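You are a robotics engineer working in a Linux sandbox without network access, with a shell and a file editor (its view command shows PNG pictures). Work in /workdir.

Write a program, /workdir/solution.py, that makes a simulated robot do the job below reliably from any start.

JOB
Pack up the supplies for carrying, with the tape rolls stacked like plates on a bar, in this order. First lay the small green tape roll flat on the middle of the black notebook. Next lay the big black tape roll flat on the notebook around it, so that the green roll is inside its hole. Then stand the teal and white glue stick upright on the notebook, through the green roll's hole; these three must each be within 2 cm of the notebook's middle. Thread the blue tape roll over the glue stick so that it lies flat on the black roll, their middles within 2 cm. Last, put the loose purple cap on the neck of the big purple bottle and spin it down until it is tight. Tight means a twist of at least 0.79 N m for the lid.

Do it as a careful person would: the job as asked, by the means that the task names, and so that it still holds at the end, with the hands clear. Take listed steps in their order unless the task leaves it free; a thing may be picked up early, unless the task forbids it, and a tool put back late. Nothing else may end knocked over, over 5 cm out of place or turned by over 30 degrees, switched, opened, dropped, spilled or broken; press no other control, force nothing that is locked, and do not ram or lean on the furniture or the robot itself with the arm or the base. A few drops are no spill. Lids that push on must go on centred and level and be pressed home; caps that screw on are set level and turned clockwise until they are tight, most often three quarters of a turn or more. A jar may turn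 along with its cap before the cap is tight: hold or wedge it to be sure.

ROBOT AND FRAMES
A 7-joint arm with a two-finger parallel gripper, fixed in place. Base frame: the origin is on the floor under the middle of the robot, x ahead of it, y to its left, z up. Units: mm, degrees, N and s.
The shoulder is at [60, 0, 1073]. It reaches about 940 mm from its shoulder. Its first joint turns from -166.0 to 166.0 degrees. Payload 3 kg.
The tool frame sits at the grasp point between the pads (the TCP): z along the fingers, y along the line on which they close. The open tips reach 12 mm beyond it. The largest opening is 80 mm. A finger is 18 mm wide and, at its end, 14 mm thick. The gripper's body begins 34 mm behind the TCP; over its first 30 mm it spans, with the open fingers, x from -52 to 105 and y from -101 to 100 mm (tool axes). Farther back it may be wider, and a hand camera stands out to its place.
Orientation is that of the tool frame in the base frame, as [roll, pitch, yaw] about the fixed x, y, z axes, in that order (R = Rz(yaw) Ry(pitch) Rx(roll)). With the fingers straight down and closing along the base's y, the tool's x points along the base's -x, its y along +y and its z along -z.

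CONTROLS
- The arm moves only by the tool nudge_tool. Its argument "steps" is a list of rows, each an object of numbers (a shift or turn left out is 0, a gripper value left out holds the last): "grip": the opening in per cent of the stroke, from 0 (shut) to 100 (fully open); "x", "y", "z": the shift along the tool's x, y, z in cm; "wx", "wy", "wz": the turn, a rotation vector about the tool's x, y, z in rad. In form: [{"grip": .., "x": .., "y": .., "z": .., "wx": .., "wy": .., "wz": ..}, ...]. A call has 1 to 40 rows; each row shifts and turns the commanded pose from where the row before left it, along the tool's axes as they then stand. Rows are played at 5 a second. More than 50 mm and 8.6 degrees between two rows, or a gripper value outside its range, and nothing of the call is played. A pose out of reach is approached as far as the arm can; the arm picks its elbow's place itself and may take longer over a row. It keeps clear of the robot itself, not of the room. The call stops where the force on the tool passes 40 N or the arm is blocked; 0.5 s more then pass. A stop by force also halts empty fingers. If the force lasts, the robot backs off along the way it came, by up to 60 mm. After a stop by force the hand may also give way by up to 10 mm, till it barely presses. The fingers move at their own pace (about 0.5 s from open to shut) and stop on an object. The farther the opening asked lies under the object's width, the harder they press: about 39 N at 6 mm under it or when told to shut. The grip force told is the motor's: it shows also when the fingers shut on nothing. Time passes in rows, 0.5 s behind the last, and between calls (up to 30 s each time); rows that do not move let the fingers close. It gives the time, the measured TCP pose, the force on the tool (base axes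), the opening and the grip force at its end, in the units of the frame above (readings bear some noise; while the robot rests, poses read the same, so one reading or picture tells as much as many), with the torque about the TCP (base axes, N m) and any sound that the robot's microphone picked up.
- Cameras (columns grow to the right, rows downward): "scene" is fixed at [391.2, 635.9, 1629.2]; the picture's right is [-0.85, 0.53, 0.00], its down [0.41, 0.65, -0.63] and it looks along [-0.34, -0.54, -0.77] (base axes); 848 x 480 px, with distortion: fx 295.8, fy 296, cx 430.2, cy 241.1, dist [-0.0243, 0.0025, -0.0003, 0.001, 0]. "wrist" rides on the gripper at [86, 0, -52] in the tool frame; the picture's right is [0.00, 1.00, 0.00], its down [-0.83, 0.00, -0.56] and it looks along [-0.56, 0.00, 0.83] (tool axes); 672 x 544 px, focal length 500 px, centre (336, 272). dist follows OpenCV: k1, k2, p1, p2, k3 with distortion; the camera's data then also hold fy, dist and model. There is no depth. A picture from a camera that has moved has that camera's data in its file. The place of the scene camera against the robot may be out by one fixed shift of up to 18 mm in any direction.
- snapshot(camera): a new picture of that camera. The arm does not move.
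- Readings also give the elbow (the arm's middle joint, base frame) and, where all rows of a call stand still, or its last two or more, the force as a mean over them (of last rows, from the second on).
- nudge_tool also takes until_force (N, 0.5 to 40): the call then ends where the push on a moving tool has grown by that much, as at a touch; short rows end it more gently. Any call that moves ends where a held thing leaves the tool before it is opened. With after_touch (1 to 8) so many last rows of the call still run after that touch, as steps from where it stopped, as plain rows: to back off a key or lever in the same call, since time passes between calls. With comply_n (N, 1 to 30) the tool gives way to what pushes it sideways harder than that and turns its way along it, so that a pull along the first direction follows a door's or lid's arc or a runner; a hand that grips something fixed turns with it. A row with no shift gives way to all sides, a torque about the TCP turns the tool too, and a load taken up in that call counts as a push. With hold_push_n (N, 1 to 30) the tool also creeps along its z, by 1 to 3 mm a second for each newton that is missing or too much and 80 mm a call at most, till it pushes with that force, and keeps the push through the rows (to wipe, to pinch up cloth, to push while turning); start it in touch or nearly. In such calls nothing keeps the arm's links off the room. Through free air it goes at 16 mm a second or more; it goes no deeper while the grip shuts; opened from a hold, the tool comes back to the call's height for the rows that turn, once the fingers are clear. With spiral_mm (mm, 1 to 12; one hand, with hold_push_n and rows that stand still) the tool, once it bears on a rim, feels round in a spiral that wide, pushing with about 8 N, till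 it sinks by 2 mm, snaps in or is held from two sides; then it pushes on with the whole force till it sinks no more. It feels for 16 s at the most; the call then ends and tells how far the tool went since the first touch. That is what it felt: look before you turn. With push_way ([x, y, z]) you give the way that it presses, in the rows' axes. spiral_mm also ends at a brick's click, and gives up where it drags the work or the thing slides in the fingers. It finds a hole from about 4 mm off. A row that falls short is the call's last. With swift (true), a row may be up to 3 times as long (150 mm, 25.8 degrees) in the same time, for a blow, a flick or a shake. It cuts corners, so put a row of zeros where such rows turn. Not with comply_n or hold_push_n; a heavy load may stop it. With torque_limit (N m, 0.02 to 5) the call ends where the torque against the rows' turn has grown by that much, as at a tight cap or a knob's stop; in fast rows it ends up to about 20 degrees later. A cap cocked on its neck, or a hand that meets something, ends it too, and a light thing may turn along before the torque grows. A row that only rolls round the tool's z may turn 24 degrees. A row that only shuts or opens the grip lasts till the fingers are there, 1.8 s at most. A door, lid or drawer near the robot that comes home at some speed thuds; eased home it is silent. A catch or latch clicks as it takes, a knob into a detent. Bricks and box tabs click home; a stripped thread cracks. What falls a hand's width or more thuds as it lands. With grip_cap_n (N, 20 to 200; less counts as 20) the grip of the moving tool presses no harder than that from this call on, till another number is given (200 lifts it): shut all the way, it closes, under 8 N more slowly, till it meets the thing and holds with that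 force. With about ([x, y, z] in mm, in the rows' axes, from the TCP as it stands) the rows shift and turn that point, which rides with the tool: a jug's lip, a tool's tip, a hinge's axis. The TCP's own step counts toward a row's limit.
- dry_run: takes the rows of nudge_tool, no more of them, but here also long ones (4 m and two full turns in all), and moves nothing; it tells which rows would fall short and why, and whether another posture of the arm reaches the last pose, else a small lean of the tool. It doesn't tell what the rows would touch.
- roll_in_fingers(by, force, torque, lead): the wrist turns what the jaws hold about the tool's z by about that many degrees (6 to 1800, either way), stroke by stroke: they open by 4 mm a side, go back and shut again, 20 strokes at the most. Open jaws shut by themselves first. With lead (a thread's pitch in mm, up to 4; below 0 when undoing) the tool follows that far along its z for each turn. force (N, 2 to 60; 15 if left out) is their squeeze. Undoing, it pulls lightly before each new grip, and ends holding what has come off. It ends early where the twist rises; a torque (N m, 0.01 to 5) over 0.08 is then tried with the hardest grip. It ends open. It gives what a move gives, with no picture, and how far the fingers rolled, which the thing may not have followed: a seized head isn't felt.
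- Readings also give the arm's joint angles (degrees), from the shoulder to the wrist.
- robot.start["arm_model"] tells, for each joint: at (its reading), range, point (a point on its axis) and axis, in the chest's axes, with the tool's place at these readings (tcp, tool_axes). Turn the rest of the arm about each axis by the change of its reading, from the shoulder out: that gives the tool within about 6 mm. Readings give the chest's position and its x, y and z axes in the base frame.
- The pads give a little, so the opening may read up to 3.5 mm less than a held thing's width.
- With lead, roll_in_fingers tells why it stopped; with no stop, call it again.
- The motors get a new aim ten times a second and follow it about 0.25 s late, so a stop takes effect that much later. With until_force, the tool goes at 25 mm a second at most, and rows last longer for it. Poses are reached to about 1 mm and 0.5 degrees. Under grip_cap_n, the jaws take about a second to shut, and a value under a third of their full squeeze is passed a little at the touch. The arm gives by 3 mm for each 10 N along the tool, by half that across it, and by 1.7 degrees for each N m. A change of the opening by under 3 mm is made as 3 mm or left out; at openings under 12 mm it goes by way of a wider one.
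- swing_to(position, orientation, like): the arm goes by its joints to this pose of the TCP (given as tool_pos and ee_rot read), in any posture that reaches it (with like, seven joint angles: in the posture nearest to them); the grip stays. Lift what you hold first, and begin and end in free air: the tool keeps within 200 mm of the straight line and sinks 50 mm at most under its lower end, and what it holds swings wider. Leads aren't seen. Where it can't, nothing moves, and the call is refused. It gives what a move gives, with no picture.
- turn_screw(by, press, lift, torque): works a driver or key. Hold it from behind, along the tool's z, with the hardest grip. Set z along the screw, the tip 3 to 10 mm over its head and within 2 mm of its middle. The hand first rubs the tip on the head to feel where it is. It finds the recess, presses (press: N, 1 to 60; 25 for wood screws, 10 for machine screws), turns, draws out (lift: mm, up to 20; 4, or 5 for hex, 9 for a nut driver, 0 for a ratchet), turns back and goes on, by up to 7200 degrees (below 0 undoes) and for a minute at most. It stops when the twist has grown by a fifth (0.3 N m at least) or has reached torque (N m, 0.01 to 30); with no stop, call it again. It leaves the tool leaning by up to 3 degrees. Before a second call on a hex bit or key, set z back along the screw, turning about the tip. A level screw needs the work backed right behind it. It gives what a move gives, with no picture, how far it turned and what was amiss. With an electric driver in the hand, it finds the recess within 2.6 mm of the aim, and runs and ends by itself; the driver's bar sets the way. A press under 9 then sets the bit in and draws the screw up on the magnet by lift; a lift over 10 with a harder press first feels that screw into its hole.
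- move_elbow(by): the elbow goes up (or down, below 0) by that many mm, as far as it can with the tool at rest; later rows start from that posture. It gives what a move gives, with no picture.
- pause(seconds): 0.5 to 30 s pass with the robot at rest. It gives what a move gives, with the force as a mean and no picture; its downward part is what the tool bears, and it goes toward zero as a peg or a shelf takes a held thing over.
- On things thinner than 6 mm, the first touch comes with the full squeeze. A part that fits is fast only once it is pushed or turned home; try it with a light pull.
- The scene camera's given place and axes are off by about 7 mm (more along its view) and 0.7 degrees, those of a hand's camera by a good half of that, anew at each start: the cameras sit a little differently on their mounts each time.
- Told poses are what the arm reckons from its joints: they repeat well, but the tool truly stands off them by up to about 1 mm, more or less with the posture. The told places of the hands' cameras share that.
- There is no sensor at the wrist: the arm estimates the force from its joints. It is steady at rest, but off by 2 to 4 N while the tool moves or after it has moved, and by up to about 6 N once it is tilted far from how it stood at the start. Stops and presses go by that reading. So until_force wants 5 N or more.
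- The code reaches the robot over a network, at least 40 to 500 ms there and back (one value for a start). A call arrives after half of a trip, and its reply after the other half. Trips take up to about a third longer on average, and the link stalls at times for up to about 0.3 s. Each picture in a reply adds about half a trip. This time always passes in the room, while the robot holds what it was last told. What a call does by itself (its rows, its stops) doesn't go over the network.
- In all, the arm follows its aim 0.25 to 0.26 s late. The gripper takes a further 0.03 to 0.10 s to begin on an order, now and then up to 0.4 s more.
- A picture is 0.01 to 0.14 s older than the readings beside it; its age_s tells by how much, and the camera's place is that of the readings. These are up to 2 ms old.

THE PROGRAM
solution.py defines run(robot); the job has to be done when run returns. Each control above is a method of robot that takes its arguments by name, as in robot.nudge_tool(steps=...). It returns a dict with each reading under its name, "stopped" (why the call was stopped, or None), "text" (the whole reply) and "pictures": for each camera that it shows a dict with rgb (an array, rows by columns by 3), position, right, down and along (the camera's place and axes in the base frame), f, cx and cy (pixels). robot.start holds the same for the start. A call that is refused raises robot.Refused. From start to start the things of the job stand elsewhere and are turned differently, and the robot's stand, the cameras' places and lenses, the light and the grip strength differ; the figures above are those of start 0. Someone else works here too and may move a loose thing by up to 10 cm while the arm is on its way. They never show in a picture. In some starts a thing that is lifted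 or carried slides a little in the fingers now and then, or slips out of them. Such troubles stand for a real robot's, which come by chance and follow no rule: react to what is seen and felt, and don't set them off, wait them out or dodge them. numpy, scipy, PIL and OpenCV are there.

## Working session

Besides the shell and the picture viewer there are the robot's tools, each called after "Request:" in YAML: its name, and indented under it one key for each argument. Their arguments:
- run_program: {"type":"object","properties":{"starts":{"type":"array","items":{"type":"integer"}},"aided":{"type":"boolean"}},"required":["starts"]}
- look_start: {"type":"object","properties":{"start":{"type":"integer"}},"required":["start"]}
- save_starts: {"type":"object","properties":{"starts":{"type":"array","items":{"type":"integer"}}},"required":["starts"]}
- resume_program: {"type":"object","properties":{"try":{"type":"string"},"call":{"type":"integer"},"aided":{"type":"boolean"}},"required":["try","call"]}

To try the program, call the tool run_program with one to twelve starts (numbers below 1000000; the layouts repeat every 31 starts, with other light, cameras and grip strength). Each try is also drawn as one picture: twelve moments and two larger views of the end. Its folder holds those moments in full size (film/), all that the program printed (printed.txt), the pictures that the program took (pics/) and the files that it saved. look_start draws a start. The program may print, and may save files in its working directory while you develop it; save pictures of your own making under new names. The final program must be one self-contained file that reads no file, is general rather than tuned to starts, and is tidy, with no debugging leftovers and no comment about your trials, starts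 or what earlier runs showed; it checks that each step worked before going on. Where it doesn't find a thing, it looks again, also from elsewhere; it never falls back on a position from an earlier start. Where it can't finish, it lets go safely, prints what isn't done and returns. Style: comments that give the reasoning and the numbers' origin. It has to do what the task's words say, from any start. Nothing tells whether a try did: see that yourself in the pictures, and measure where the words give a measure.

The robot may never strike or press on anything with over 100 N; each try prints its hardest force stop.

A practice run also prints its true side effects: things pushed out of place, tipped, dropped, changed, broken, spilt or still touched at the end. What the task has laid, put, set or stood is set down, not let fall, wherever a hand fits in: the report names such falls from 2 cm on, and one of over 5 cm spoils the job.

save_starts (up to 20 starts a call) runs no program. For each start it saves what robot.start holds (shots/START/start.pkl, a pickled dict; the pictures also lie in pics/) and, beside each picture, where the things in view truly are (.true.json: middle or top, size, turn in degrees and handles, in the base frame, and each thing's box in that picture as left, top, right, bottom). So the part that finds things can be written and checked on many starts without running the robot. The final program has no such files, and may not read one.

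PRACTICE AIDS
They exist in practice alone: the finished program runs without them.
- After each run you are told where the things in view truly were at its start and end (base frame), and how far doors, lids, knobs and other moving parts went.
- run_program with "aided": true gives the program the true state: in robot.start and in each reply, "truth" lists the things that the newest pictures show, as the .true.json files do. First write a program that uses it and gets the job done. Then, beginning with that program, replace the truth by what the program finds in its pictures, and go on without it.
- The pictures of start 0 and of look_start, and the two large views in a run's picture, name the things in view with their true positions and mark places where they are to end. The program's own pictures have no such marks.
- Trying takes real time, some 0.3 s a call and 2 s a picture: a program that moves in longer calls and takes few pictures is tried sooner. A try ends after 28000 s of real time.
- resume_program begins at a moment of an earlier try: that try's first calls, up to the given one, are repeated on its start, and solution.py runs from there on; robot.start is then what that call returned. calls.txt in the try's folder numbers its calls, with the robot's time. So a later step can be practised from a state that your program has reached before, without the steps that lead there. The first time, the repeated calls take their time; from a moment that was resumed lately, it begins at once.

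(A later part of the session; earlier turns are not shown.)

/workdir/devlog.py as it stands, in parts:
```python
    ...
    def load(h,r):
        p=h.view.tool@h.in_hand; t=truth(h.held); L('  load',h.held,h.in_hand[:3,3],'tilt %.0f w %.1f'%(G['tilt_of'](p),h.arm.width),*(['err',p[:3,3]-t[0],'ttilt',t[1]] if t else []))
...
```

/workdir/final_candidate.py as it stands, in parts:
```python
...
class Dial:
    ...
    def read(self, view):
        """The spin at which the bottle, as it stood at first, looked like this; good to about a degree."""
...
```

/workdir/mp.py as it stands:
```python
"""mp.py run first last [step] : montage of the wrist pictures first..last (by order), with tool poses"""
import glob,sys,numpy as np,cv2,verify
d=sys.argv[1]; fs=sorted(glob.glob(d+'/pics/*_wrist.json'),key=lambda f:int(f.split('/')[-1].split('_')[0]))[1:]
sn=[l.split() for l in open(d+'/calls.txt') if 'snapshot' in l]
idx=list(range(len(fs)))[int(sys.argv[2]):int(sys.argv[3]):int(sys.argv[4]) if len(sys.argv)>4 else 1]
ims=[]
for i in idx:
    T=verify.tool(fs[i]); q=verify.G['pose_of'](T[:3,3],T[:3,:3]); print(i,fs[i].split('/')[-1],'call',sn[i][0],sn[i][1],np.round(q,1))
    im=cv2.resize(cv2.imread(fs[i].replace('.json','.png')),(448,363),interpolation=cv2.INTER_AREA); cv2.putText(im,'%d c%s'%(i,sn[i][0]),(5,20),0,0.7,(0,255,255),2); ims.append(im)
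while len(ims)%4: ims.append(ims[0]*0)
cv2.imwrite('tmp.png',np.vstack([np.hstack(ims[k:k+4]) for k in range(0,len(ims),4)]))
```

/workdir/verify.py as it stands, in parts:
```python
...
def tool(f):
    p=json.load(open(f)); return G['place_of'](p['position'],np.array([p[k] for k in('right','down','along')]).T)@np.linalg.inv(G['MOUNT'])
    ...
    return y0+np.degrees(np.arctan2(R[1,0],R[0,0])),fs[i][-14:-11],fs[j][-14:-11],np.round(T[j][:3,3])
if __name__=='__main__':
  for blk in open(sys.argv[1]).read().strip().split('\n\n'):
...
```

View /workdir/tmp.png

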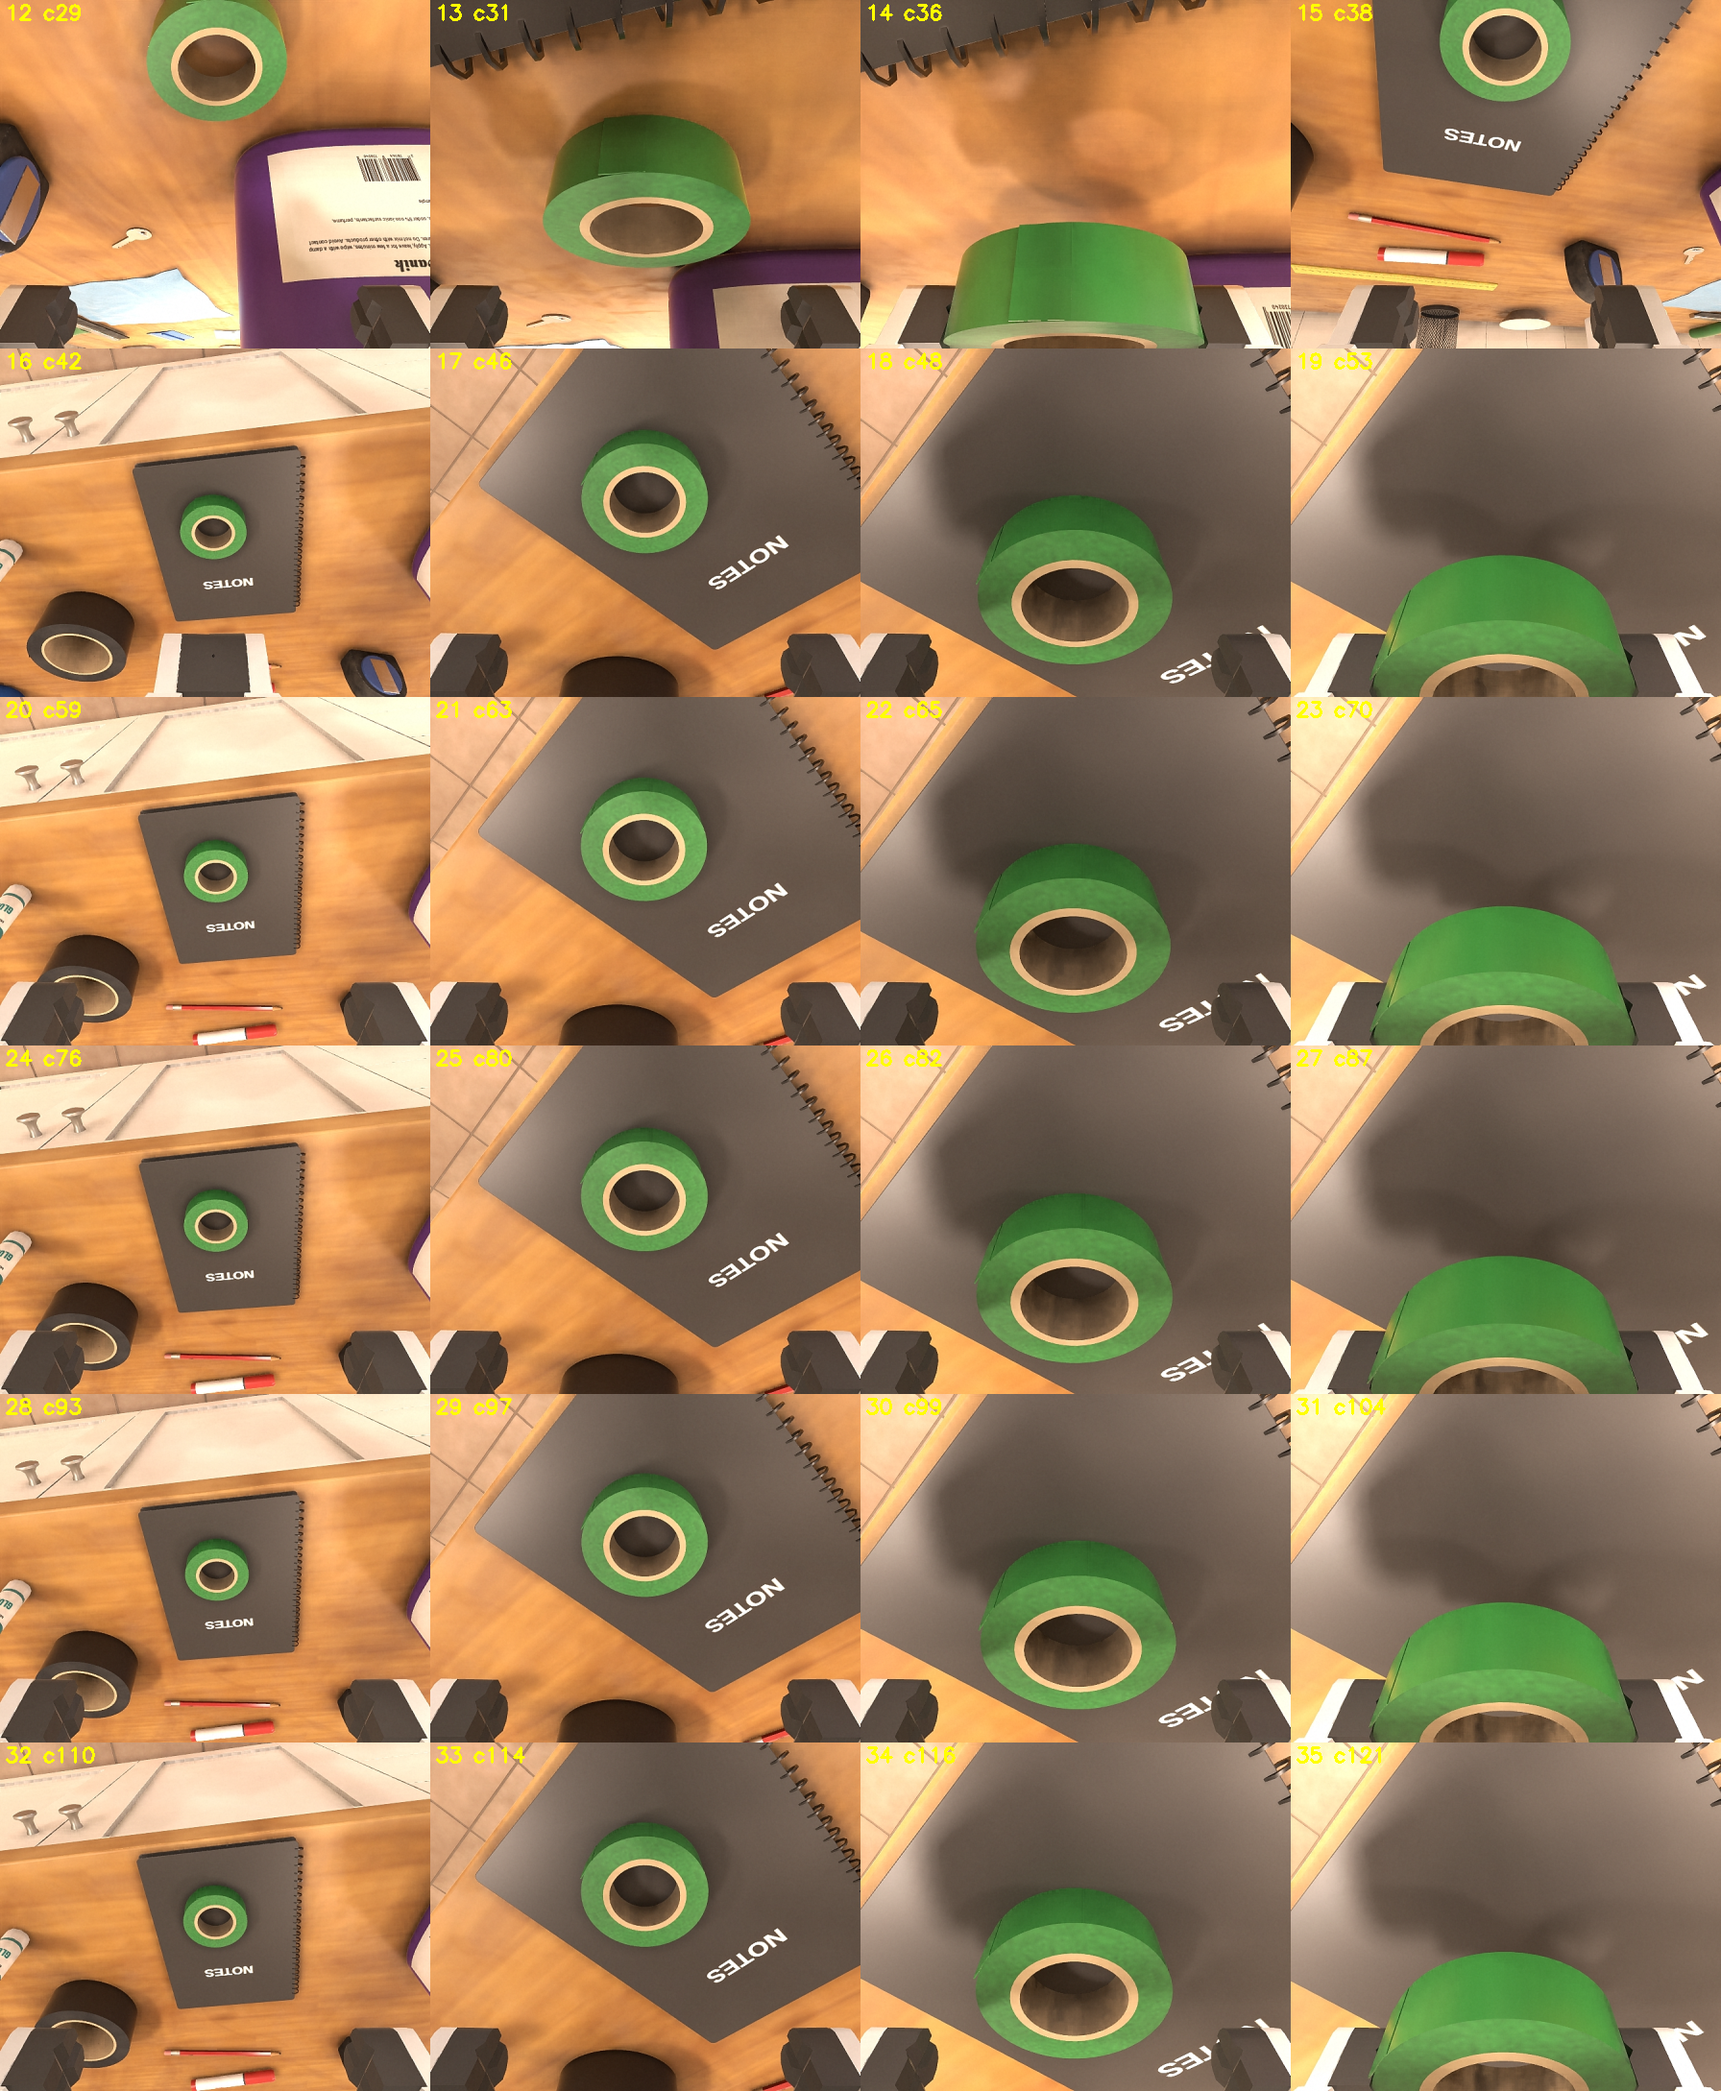

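```bash
cd /workdir; sed -i 's/^d=sys.argv\[1\];/np.set_printoptions(suppress=True); d=sys.argv[1];/' mp.py; python3 mp.py runs/069_start344 0 400 | awk '{printf "%s | ", $0} NR%2==0{print ""}' | sed -n 16,110p
```

```text
30 113_wrist.json call 92 136.6 [ 582.8  139.2 1035.6   21.3   -0.    -0.1] | 31 115_wrist.json call 94 138.2 [580.  138.7 962.7  21.3  -0.   -0.1] | 
32 121_wrist.json call 99 143.8 [579.3 137.6 959.6  21.3   0.1  -0.1] | 33 123_wrist.json call 101 147.1 [ 431.5  367.4 1065.4   27.2   -0.     0. ] | 
34 126_wrist.json call 103 151.4 [ 346.3  394.8 1065.8   17.8   -0.    -0. ] | 35 133_wrist.json call 109 160.9 [ 346.6  394.4 1068.2   17.8   -0.1   -0.1] | 
36 135_wrist.json call 111 163.3 [ 331.9  303.1 1191.5    0.    -0.    -0.2] | 37 140_wrist.json call 115 169.8 [ 139.6  610.6 1034.5  -46.3   -0.    -0.1] | 
38 142_wrist.json call 117 171.4 [138.5 607.8 976.9 -46.3  -0.1  -0.1] | 39 148_wrist.json call 122 177.8 [139.  607.6 962.1 -46.3  -0.1  -0. ] | 
40 150_wrist.json call 124 182.9 [ 338.9  615.8 1234.9  -41.3    0.1    0.1] | 41 152_wrist.json call 126 184.7 [ 289.8  626.8 1234.9  -33.9    0.2    0.1] | 
42 165_wrist.json call 137 208.2 [ 291.7  628.4 1168.    60.3    0.    -0.1] | 43 167_wrist.json call 139 209.5 [ 292.   628.3 1168.    67.2    0.    -0.1] | 
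44 169_wrist.json call 141 210.9 [ 292.   628.4 1167.8   74.5    0.    -0.1] | 45 171_wrist.json call 143 212.2 [ 291.4  628.  1168.1   81.3   -0.    -0.1] | 
46 174_wrist.json call 145 213.6 [ 291.7  627.8 1168.3   88.2    0.    -0.1] | 47 180_wrist.json call 151 220.6 [ 291.7  628.5 1164.9   60.6   -0.1   -0.2] | 
48 189_wrist.json call 159 230.7 [ 291.7  628.  1164.7   60.4   -0.2   -0.1] | 49 198_wrist.json call 167 241.3 [ 292.2  628.2 1164.2   60.6   -0.1   -0.3] | 
50 207_wrist.json call 175 251.7 [ 291.9  628.  1164.    60.5   -0.2   -0.3] | 51 217_wrist.json call 184 263.3 [ 291.7  627.7 1163.7   60.6   -0.2   -0.2] | 
52 226_wrist.json call 193 274.9 [ 291.3  628.5 1163.5   60.4   -0.2   -0.3] | 53 235_wrist.json call 201 285.3 [ 292.   628.2 1163.3   60.5   -0.1   -0.3] | 
54 245_wrist.json call 210 297.0 [ 291.9  628.3 1162.7   60.3   -0.3   -0.2] | 55 255_wrist.json call 219 308.3 [ 291.4  628.  1162.7   61.1   -0.2   -0.2] | 
56 264_wrist.json call 228 319.5 [ 290.8  627.3 1162.6   61.1   -0.1   -0.2] | 57 279_wrist.json call 242 335.8 [ 291.1  627.3 1162.2   75.6   -0.3   -0.3] | 
58 288_wrist.json call 249 365.1 [ 291.8  627.5 1162.3   70.5   -0.4   -0.3] | 59 303_wrist.json call 264 382.8 [ 290.5  627.3 1162.3   65.3   -0.4   -0.3] | 
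60 311_wrist.json call 271 412.0 [ 291.   628.2 1162.1   60.4   -0.4   -0.4] | 61 327_wrist.json call 286 430.5 [ 290.8  627.4 1162.3   71.    -0.3   -0.3] | 
62 336_wrist.json call 294 460.9 [ 290.5  627.7 1162.3   69.9   -0.2   -0.4] | 63 351_wrist.json call 308 476.4 [ 291.1  628.4 1162.3   61.2   -0.3   -0.2] | 
64 361_wrist.json call 317 507.3 [ 291.5  628.7 1162.2   55.9   -0.3   -0.5] | 65 376_wrist.json call 331 524.8 [ 290.7  629.  1162.3   74.9   -0.3   -0.3] | 
66 384_wrist.json call 338 553.9 [ 291.   628.5 1162.2   70.2   -0.4   -0.3] | 67 398_wrist.json call 352 571.0 [ 290.6  628.4 1162.5   65.2   -0.4   -0.3] | 
68 406_wrist.json call 359 600.1 [ 290.9  628.5 1162.4   60.    -0.4   -0.4] | 69 422_wrist.json call 375 619.1 [ 290.5  629.  1162.3   71.3   -0.4   -0.2] | 
70 430_wrist.json call 382 648.2 [ 291.   628.3 1162.3   66.    -0.4   -0.4] | 71 446_wrist.json call 397 666.5 [ 291.3  628.1 1162.4   61.2   -0.3   -0.3] | 
72 454_wrist.json call 405 696.4 [ 291.   628.7 1162.4   56.2   -0.5   -0.5] | 73 470_wrist.json call 420 716.6 [ 292.4  627.6 1165.5   60.6    0.1    0.1] | 
74 472_wrist.json call 422 718.0 [ 292.8  627.6 1165.3   67.7    0.1    0.1] | 75 474_wrist.json call 424 719.3 [ 293.1  627.2 1165.5   74.4    0.     0.1] | 
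76 476_wrist.json call 426 720.6 [ 292.6  627.7 1164.7   81.6    0.     0.1] | 77 478_wrist.json call 428 722.0 [ 292.4  627.5 1165.2   88.4   -0.     0.1] | 
78 485_wrist.json call 435 729.9 [ 292.5  627.3 1162.3   60.9   -0.3    0. ] | 79 501_wrist.json call 450 747.0 [ 291.6  627.2 1162.3   75.7   -0.5    0.1] | 
80 510_wrist.json call 458 777.2 [ 291.2  627.1 1162.2   70.5   -0.4   -0.1] | 81 526_wrist.json call 474 796.0 [ 291.9  626.8 1162.4   65.4   -0.4   -0.1] | 
82 534_wrist.json call 481 825.1 [ 291.4  626.9 1162.    60.6   -0.5   -0.3] | 83 548_wrist.json call 495 842.3 [ 292.   627.1 1162.4   71.4   -0.3   -0.1] | 
84 556_wrist.json call 502 871.4 [ 291.1  627.7 1162.3   66.4   -0.4   -0.2] | 85 569_wrist.json call 515 887.9 [ 292.2  626.9 1162.5   61.3   -0.3   -0.1] | 
86 579_wrist.json call 524 919.0 [ 291.6  627.3 1162.2   58.6   -0.1   -0.3] | 87 593_wrist.json call 538 934.8 [ 291.8  627.5 1162.6   75.3   -0.4    0.2] | 
88 599_wrist.json call 544 963.1 [ 292.6  627.2 1162.    70.2   -0.3   -0.2] | 89 613_wrist.json call 557 979.2 [ 292.1  627.3 1162.3   65.6   -0.3   -0.2] | 
90 620_wrist.json call 564 1008.3 [ 292.1  627.  1162.1   60.6   -0.2   -0.3] | 91 637_wrist.json call 580 1028.3 [ 292.4  627.6 1162.3   71.7   -0.4   -0.2] | 
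92 645_wrist.json call 588 1058.3 [ 291.9  627.3 1162.4   66.5   -0.4   -0.4] | 93 660_wrist.json call 602 1075.2 [ 291.4  627.6 1162.2   61.1   -0.3   -0.3] | 
94 666_wrist.json call 608 1103.4 [ 291.4  627.6 1162.2   56.6   -0.3   -0.4] | 95 680_wrist.json call 622 1122.6 [ 291.7  628.1 1165.3   60.2    0.1    0.1] | 
96 682_wrist.json call 624 1123.9 [ 291.7  627.7 1165.3   67.3    0.2    0.1] | 97 684_wrist.json call 626 1125.2 [ 292.5  627.5 1165.5   74.5    0.1    0.1] | 
98 686_wrist.json call 628 1126.6 [ 291.9  627.9 1165.6   81.4    0.1    0.1] | 99 689_wrist.json call 630 1127.9 [ 292.1  627.7 1165.8   88.2    0.1    0.1] | 
100 696_wrist.json call 637 1135.5 [ 292.   627.1 1162.7   60.6   -0.2    0.2] | 101 709_wrist.json call 650 1150.7 [ 291.3  627.7 1162.3   75.4   -0.3    0.1] | 
102 717_wrist.json call 658 1180.7 [ 291.5  627.1 1162.4   70.2   -0.4   -0.2] | 103 733_wrist.json call 673 1198.8 [ 291.4  627.1 1162.3   65.5   -0.4    0.1] | 
104 741_wrist.json call 681 1228.8 [ 291.3  626.8 1162.2   60.2   -0.6   -0.4] | 105 756_wrist.json call 696 1246.7 [ 291.5  626.8 1162.1   71.5   -0.4   -0. ] | 
106 764_wrist.json call 703 1275.8 [ 291.1  627.8 1162.3   66.4   -0.3   -0.1] | 107 779_wrist.json call 718 1293.8 [ 291.3  626.8 1162.2   61.4   -0.5   -0.3] | 
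108 787_wrist.json call 725 1323.0 [ 290.5  627.8 1162.1   56.2   -0.3   -0.5] | 109 803_wrist.json call 741 1342.3 [ 291.   627.3 1162.4   75.2   -0.6    0.2] | 
110 810_wrist.json call 748 1371.4 [ 290.8  627.4 1162.3   70.2   -0.5   -0.1] | 111 824_wrist.json call 762 1388.6 [ 291.6  626.8 1162.1   65.3   -0.5   -0.3] | 
112 832_wrist.json call 769 1417.7 [ 291.   627.6 1162.3   60.4   -0.4   -0.4] | 113 847_wrist.json call 784 1435.9 [ 291.8  626.5 1162.3   71.4   -0.1   -0.1] | 
114 857_wrist.json call 794 1467.7 [ 291.5  626.7 1162.    66.6   -0.2   -0.2] | 115 874_wrist.json call 810 1486.5 [ 291.2  626.7 1162.1   61.2   -0.6   -0.4] | 
116 879_wrist.json call 815 1513.9 [ 291.2  627.5 1162.2   56.    -0.4   -0.4] | 117 895_wrist.json call 831 1534.9 [ 291.1  628.4 1165.1   60.3   -0.1   -0.2] | 
118 897_wrist.json call 833 1536.2 [ 291.5  628.5 1164.9   67.2   -0.1   -0.2] | 119 899_wrist.json call 835 1537.6 [ 291.   628.8 1165.3   74.    -0.2   -0.2] | 
120 901_wrist.json call 837 1538.9 [ 291.3  628.7 1165.5   81.    -0.2   -0.2] | 121 903_wrist.json call 839 1540.2 [ 290.8  628.6 1165.3   88.    -0.2   -0.2] | 
122 913_wrist.json call 848 1554.0 [ 245.3  499.2 1379.    -0.3   -0.1   -9.9] | 123 915_wrist.json call 850 1557.9 [ 243.7  500.  1362.2   -0.4   -0.2  -10. ] | 
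124 917_wrist.json call 852 1566.5 [ 279.3  607.6 1402.7  169.2    0.    30. ] | 125 921_wrist.json call 855 1578.6 [ -19.5  346.9 1387.    -0.5   -0.3    2.1] | 
126 923_wrist.json call 857 1581.9 [ 103.4  356.9 1388.4   -0.    -0.1    2. ] | 127 925_wrist.json call 859 1584.4 [ 249.9  305.4 1388.5   -0.2    0.1    2. ] | 
128 927_wrist.json call 861 1586.3 [ 360.4  196.2 1388.4   -0.     0.1    1.9] | 129 929_wrist.json call 863 1588.0 [ 415.3   50.2 1388.5   -0.1   -0.1    2. ] | 
130 931_wrist.json call 865 1590.0 [ 403.1 -105.2 1388.2    0.1    0.3    2.2] | 131 933_wrist.json call 867 1592.0 [ 326.2 -240.4 1388.1   -0.1   -0.1    2.1] | 
132 935_wrist.json call 869 1593.8 [ 198.9 -330.2 1388.4    0.2    0.1    2. ] | 133 937_wrist.json call 871 1595.8 [ 374.3 -449.9 1329.5   -0.1   -0.1    2.1] | 
134 939_wrist.json call 873 1598.5 [ 556.8 -232.8 1329.6    0.2   -0.     2.2] | 135 941_wrist.json call 875 1600.5 [ 606.5   48.2 1329.3   -0.2    0.     2.1] | 
136 943_wrist.json call 877 1602.4 [ 509.3  315.  1329.5    0.1    0.1    2. ] | 137 945_wrist.json call 879 1605.0 [ 292.9  498.  1329.8   -0.1    0.1    2.1] | 
138 947_wrist.json call 881 1607.0 [  12.3  547.1 1329.2   -0.2   -0.     2. ] | 139 951_wrist.json call 885 1613.8 [ 244.3  500.9 1361.7    0.3    0.3  -10.1] | 
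140 953_wrist.json call 887 1622.4 [ 279.6  609.4 1402.   169.7   -0.1   29.9] | 141 958_wrist.json call 890 1634.0 [ -17.2  346.9 1386.7    0.    -0.1    1.8] | 
142 960_wrist.json call 892 1637.2 [ 103.1  357.5 1388.5   -0.1    0.1    2.1] | 143 962_wrist.json call 894 1639.0 [ 249.7  305.2 1388.2    0.1   -0.     2.2] | 
144 964_wrist.json call 896 1640.9 [ 360.9  196.  1388.    -0.     0.     2.1] | 145 966_wrist.json call 898 1642.8 [ 415.4   50.1 1388.3   -0.2   -0.     2.1] | 
146 968_wrist.json call 900 1644.6 [ 403.5 -105.  1388.3   -0.1   -0.1    2.3] | 147 970_wrist.json call 902 1646.5 [ 326.4 -240.7 1388.2    0.1    0.1    2.3] | 
148 972_wrist.json call 904 1648.4 [ 199.7 -331.5 1388.     0.3    0.1    2. ] | 149 974_wrist.json call 906 1650.4 [ 375.3 -450.7 1329.5   -0.1    0.     2.4] | 
150 976_wrist.json call 908 1653.1 [ 556.8 -233.2 1329.3   -0.     0.     2.2] | 151 978_wrist.json call 910 1655.1 [ 606.5   47.6 1329.2   -0.1    0.     2.1] | 
152 980_wrist.json call 912 1657.0 [ 508.6  315.  1329.8    0.1    0.2    2.1] | 153 982_wrist.json call 914 1659.7 [ 292.5  497.9 1329.3   -0.1    0.2    2.1] | 
154 984_wrist.json call 916 1661.9 [  12.4  547.4 1329.8    0.1   -0.     1.9] | 155 988_wrist.json call 920 1669.0 [ 244.   500.3 1361.7   -0.4    0.   -10. ] | 
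156 990_wrist.json call 922 1677.6 [ 279.2  608.9 1401.2  169.3   -0.1   29.8] | 157 994_wrist.json call 925 1689.1 [ -18.1  346.6 1386.6   -0.5   -0.     1.9] | 
158 996_wrist.json call 927 1692.3 [ 103.2  357.6 1388.5   -0.     0.     1.9] | 159 998_wrist.json call 929 1694.1 [ 249.6  305.4 1388.6   -0.1   -0.     2. ] | 
160 1000_wrist.json call 931 1696.0 [ 360.6  195.9 1388.8   -0.2    0.     1.9] | 161 1002_wrist.json call 933 1698.0 [ 415.7   49.9 1388.5   -0.1    0.     2. ] | 
162 1004_wrist.json call 935 1700.0 [ 403.3 -104.8 1388.6    0.1    0.1    2.3] | 163 1006_wrist.json call 937 1702.1 [ 326.8 -240.7 1388.3    0.1   -0.2    2.2] | 
164 1008_wrist.json call 939 1703.8 [ 199.9 -331.  1388.5   -0.1    0.     2.1] | 165 1010_wrist.json call 941 1705.8 [ 375.2 -450.4 1329.2   -0.1   -0.     2. ] | 
166 1012_wrist.json call 943 1707.9 [ 557.9 -231.9 1329.2   -0.     0.1    2.1] | 167 1014_wrist.json call 945 1710.6 [ 607.4   46.9 1329.4    0.1    0.2    2.1] | 
168 1016_wrist.json call 947 1712.5 [ 509.8  315.  1329.7    0.1    0.     1.9] | 169 1018_wrist.json call 949 1715.2 [ 291.7  498.1 1329.4   -0.1    0.2    2.1] | 
170 1020_wrist.json call 951 1717.2 [  11.2  547.7 1329.6   -0.     0.1    1.9] | 171 1025_wrist.json call 955 1723.5 [ 245.6  500.2 1362.4    0.1    0.    -9.9] | 
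172 1027_wrist.json call 957 1732.1 [ 281.2  607.9 1402.2  169.6    0.4   29.9] | 173 1031_wrist.json call 960 1743.5 [ -16.3  346.6 1387.    -0.3   -0.1    2.1] | 
174 1033_wrist.json call 962 1746.7 [ 103.   357.4 1388.2    0.1    0.1    1.8] | 175 1035_wrist.json call 964 1748.7 [ 250.2  305.4 1388.6    0.     0.     1.9] | 
176 1037_wrist.json call 966 1750.7 [ 360.7  195.9 1388.5   -0.1   -0.     1.8] | 177 1039_wrist.json call 968 1752.5 [ 416.4   50.  1388.7    0.     0.2    2.1] | 
178 1041_wrist.json call 970 1754.3 [ 403.7 -105.  1388.2   -0.1    0.1    2.1] | 179 1043_wrist.json call 972 1756.2 [ 326.7 -241.2 1388.4    0.    -0.1    2.1] | 
180 1045_wrist.json call 974 1758.1 [ 199.9 -330.9 1387.9    0.     0.2    1.9] | 181 1047_wrist.json call 976 1760.2 [ 375.  -450.  1329.1   -0.    -0.1    2. ] | 
182 1049_wrist.json call 978 1762.9 [ 557.7 -232.6 1329.1   -0.1    0.1    2.2] | 183 1051_wrist.json call 980 1765.0 [ 606.7   47.8 1329.     0.1   -0.     2.1] | 
184 1053_wrist.json call 982 1766.9 [ 508.7  315.  1329.2    0.     0.2    2.1] | 185 1055_wrist.json call 984 1768.8 [ 290.9  498.3 1329.2   -0.2   -0.1    2. ] | 
186 1057_wrist.json call 986 1771.5 [  12.6  549.  1329.4   -0.     0.     2. ] | 187 1061_wrist.json call 990 1778.6 [ 243.8  501.5 1362.1   -0.    -0.1   -9.8] | 
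188 1063_wrist.json call 992 1787.2 [ 279.   608.9 1402.1  169.6   -0.1   30.1] | 189 1067_wrist.json call 995 1798.7 [ -17.8  346.5 1386.6    0.    -0.     1.9] | 
190 1069_wrist.json call 997 1801.9 [ 103.2  357.8 1388.7   -0.3   -0.     1.9] | 191 1071_wrist.json call 999 1803.7 [ 250.3  304.9 1388.7   -0.2    0.     2. ] | 
192 1073_wrist.json call 1001 1805.5 [ 361.2  195.9 1388.4   -0.1    0.2    2. ] | 193 1075_wrist.json call 1003 1807.5 [ 416.1   49.9 1388.5    0.1   -0.     2. ] | 
194 1077_wrist.json call 1005 1809.3 [ 403.2 -105.3 1388.1    0.     0.3    2.1] | 195 1079_wrist.json call 1007 1811.2 [ 326.4 -240.7 1388.3    0.2    0.1    2. ] | 
196 1082_wrist.json call 1009 1813.2 [ 199.6 -331.4 1388.7   -0.     0.     1.9] | 197 1084_wrist.json call 1011 1815.1 [ 375.  -450.2 1329.1   -0.1   -0.1    2.3] | 
198 1086_wrist.json call 1013 1817.2 [ 557.8 -232.2 1329.1   -0.1    0.1    2.1] | 199 1088_wrist.json call 1015 1819.9 [ 607.3   47.1 1329.1    0.1    0.1    1.9] | 
200 1090_wrist.json call 1017 1822.0 [ 509.4  314.6 1330.     0.1   -0.2    2. ] | 201 1092_wrist.json call 1019 1824.7 [ 292.5  498.3 1329.3   -0.3    0.2    1.8] | 
202 1094_wrist.json call 1021 1826.7 [  11.2  547.6 1329.6   -0.1   -0.2    1.8] | 
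```

```bash
cd /workdir; python3 mp.py runs/069_start344 42 62 >/dev/null; cp tmp.png tmp_a.png; python3 mp.py runs/069_start344 113 125 > /dev/null; awk 'NR>=828 && NR<=850' runs/069_start344/calls.txt | tr '\n' ';'
cat > dl.py <<'E'
"""dl.py run : the dial readings of a clean run, recomputed from its pictures"""
import glob,sys,json,numpy as np,cv2,verify
G=verify.G; d=sys.argv[1]; fs=sorted(glob.glob(d+'/pics/*_wrist.json'),key=lambda f:int(f.split('/')[-1].split('_')[0]))[1:]
def view(i):
    p=json.load(open(fs[i])); p['rgb']=cv2.imread(fs[i].replace('.json','.png'))[:,:,::-1].copy(); return G['View'](p)
def spin(i): T=verify.tool(fs[i]); return G['pose_of'](T[:3,3],T[:3,:3])[3]
if __name__=='__main__':
  a,b=int(sys.argv[2]),int(sys.argv[3])
  dial=G['Dial']({s:view(a+k) for k,s in enumerate(np.linspace(-14,14,5))}); s0=spin(a+2)
  for i in range(a,b): r=dial.read(view(i)); print(i,'spin %.1f dial %.2f bottle %.1f'%(spin(i)-s0,r,spin(i)-s0-r))
E
python3 dl.py runs/069_start344 42 73
```

```text
828 1532.5 s nudge_tool;829 1533.4 s nudge_tool;830 1534.7 s nudge_tool;831 1534.9 s snapshot;832 1536.1 s nudge_tool;833 1536.2 s snapshot;834 1537.4 s nudge_tool;835 1537.6 s snapshot;836 1538.7 s nudge_tool;837 1538.9 s snapshot;838 1540.0 s nudge_tool;839 1540.2 s snapshot;840 1541.2 s nudge_tool;841 1542.7 s nudge_tool;842 1543.8 s nudge_tool;843 1544.7 s nudge_tool;844 1546.4 s nudge_tool;845 1547.9 s nudge_tool;846 1549.7 s nudge_tool;847 1553.8 s nudge_tool;848 1554.0 s snapshot;849 1557.6 s nudge_tool;850 1557.9 s snapshot;42 spin -14.1 dial -14.00 bottle -0.1
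43 spin -7.3 dial -7.00 bottle -0.3
44 spin 0.0 dial 0.00 bottle 0.0
45 spin 6.8 dial 7.25 bottle -0.4
46 spin 13.7 dial 13.75 bottle -0.0
47 spin -13.9 dial -14.25 bottle 0.4
48 spin -14.0 dial -14.00 bottle -0.0
49 spin -13.9 dial -14.25 bottle 0.4
50 spin -14.0 dial -14.25 bottle 0.2
51 spin -13.9 dial -14.00 bottle 0.1
52 spin -14.1 dial -14.00 bottle -0.1
53 spin -14.0 dial -14.25 bottle 0.2
54 spin -14.2 dial -14.25 bottle 0.1
55 spin -13.4 dial -11.75 bottle -1.6
56 spin -13.4 dial 10.75 bottle -24.1
57 spin 1.2 dial 10.25 bottle -9.1
58 spin -4.0 dial 7.75 bottle -11.7
59 spin -9.2 dial 4.25 bottle -13.4
60 spin -14.0 dial 3.50 bottle -17.5
61 spin -3.5 dial 10.00 bottle -13.5
62 spin -4.5 dial 10.00 bottle -14.5
63 spin -13.3 dial 0.50 bottle -13.8
64 spin -18.5 dial 0.25 bottle -18.8
65 spin 0.4 dial 13.50 bottle -13.1
66 spin -4.3 dial 12.25 bottle -16.6
67 spin -9.3 dial 4.25 bottle -13.5
68 spin -14.5 dial 5.50 bottle -20.0
69 spin -3.2 dial 9.75 bottle -12.9
70 spin -8.4 dial 10.00 bottle -18.4
71 spin -13.2 dial 0.25 bottle -13.5
72 spin -18.3 dial 0.75 bottle -19.0
```

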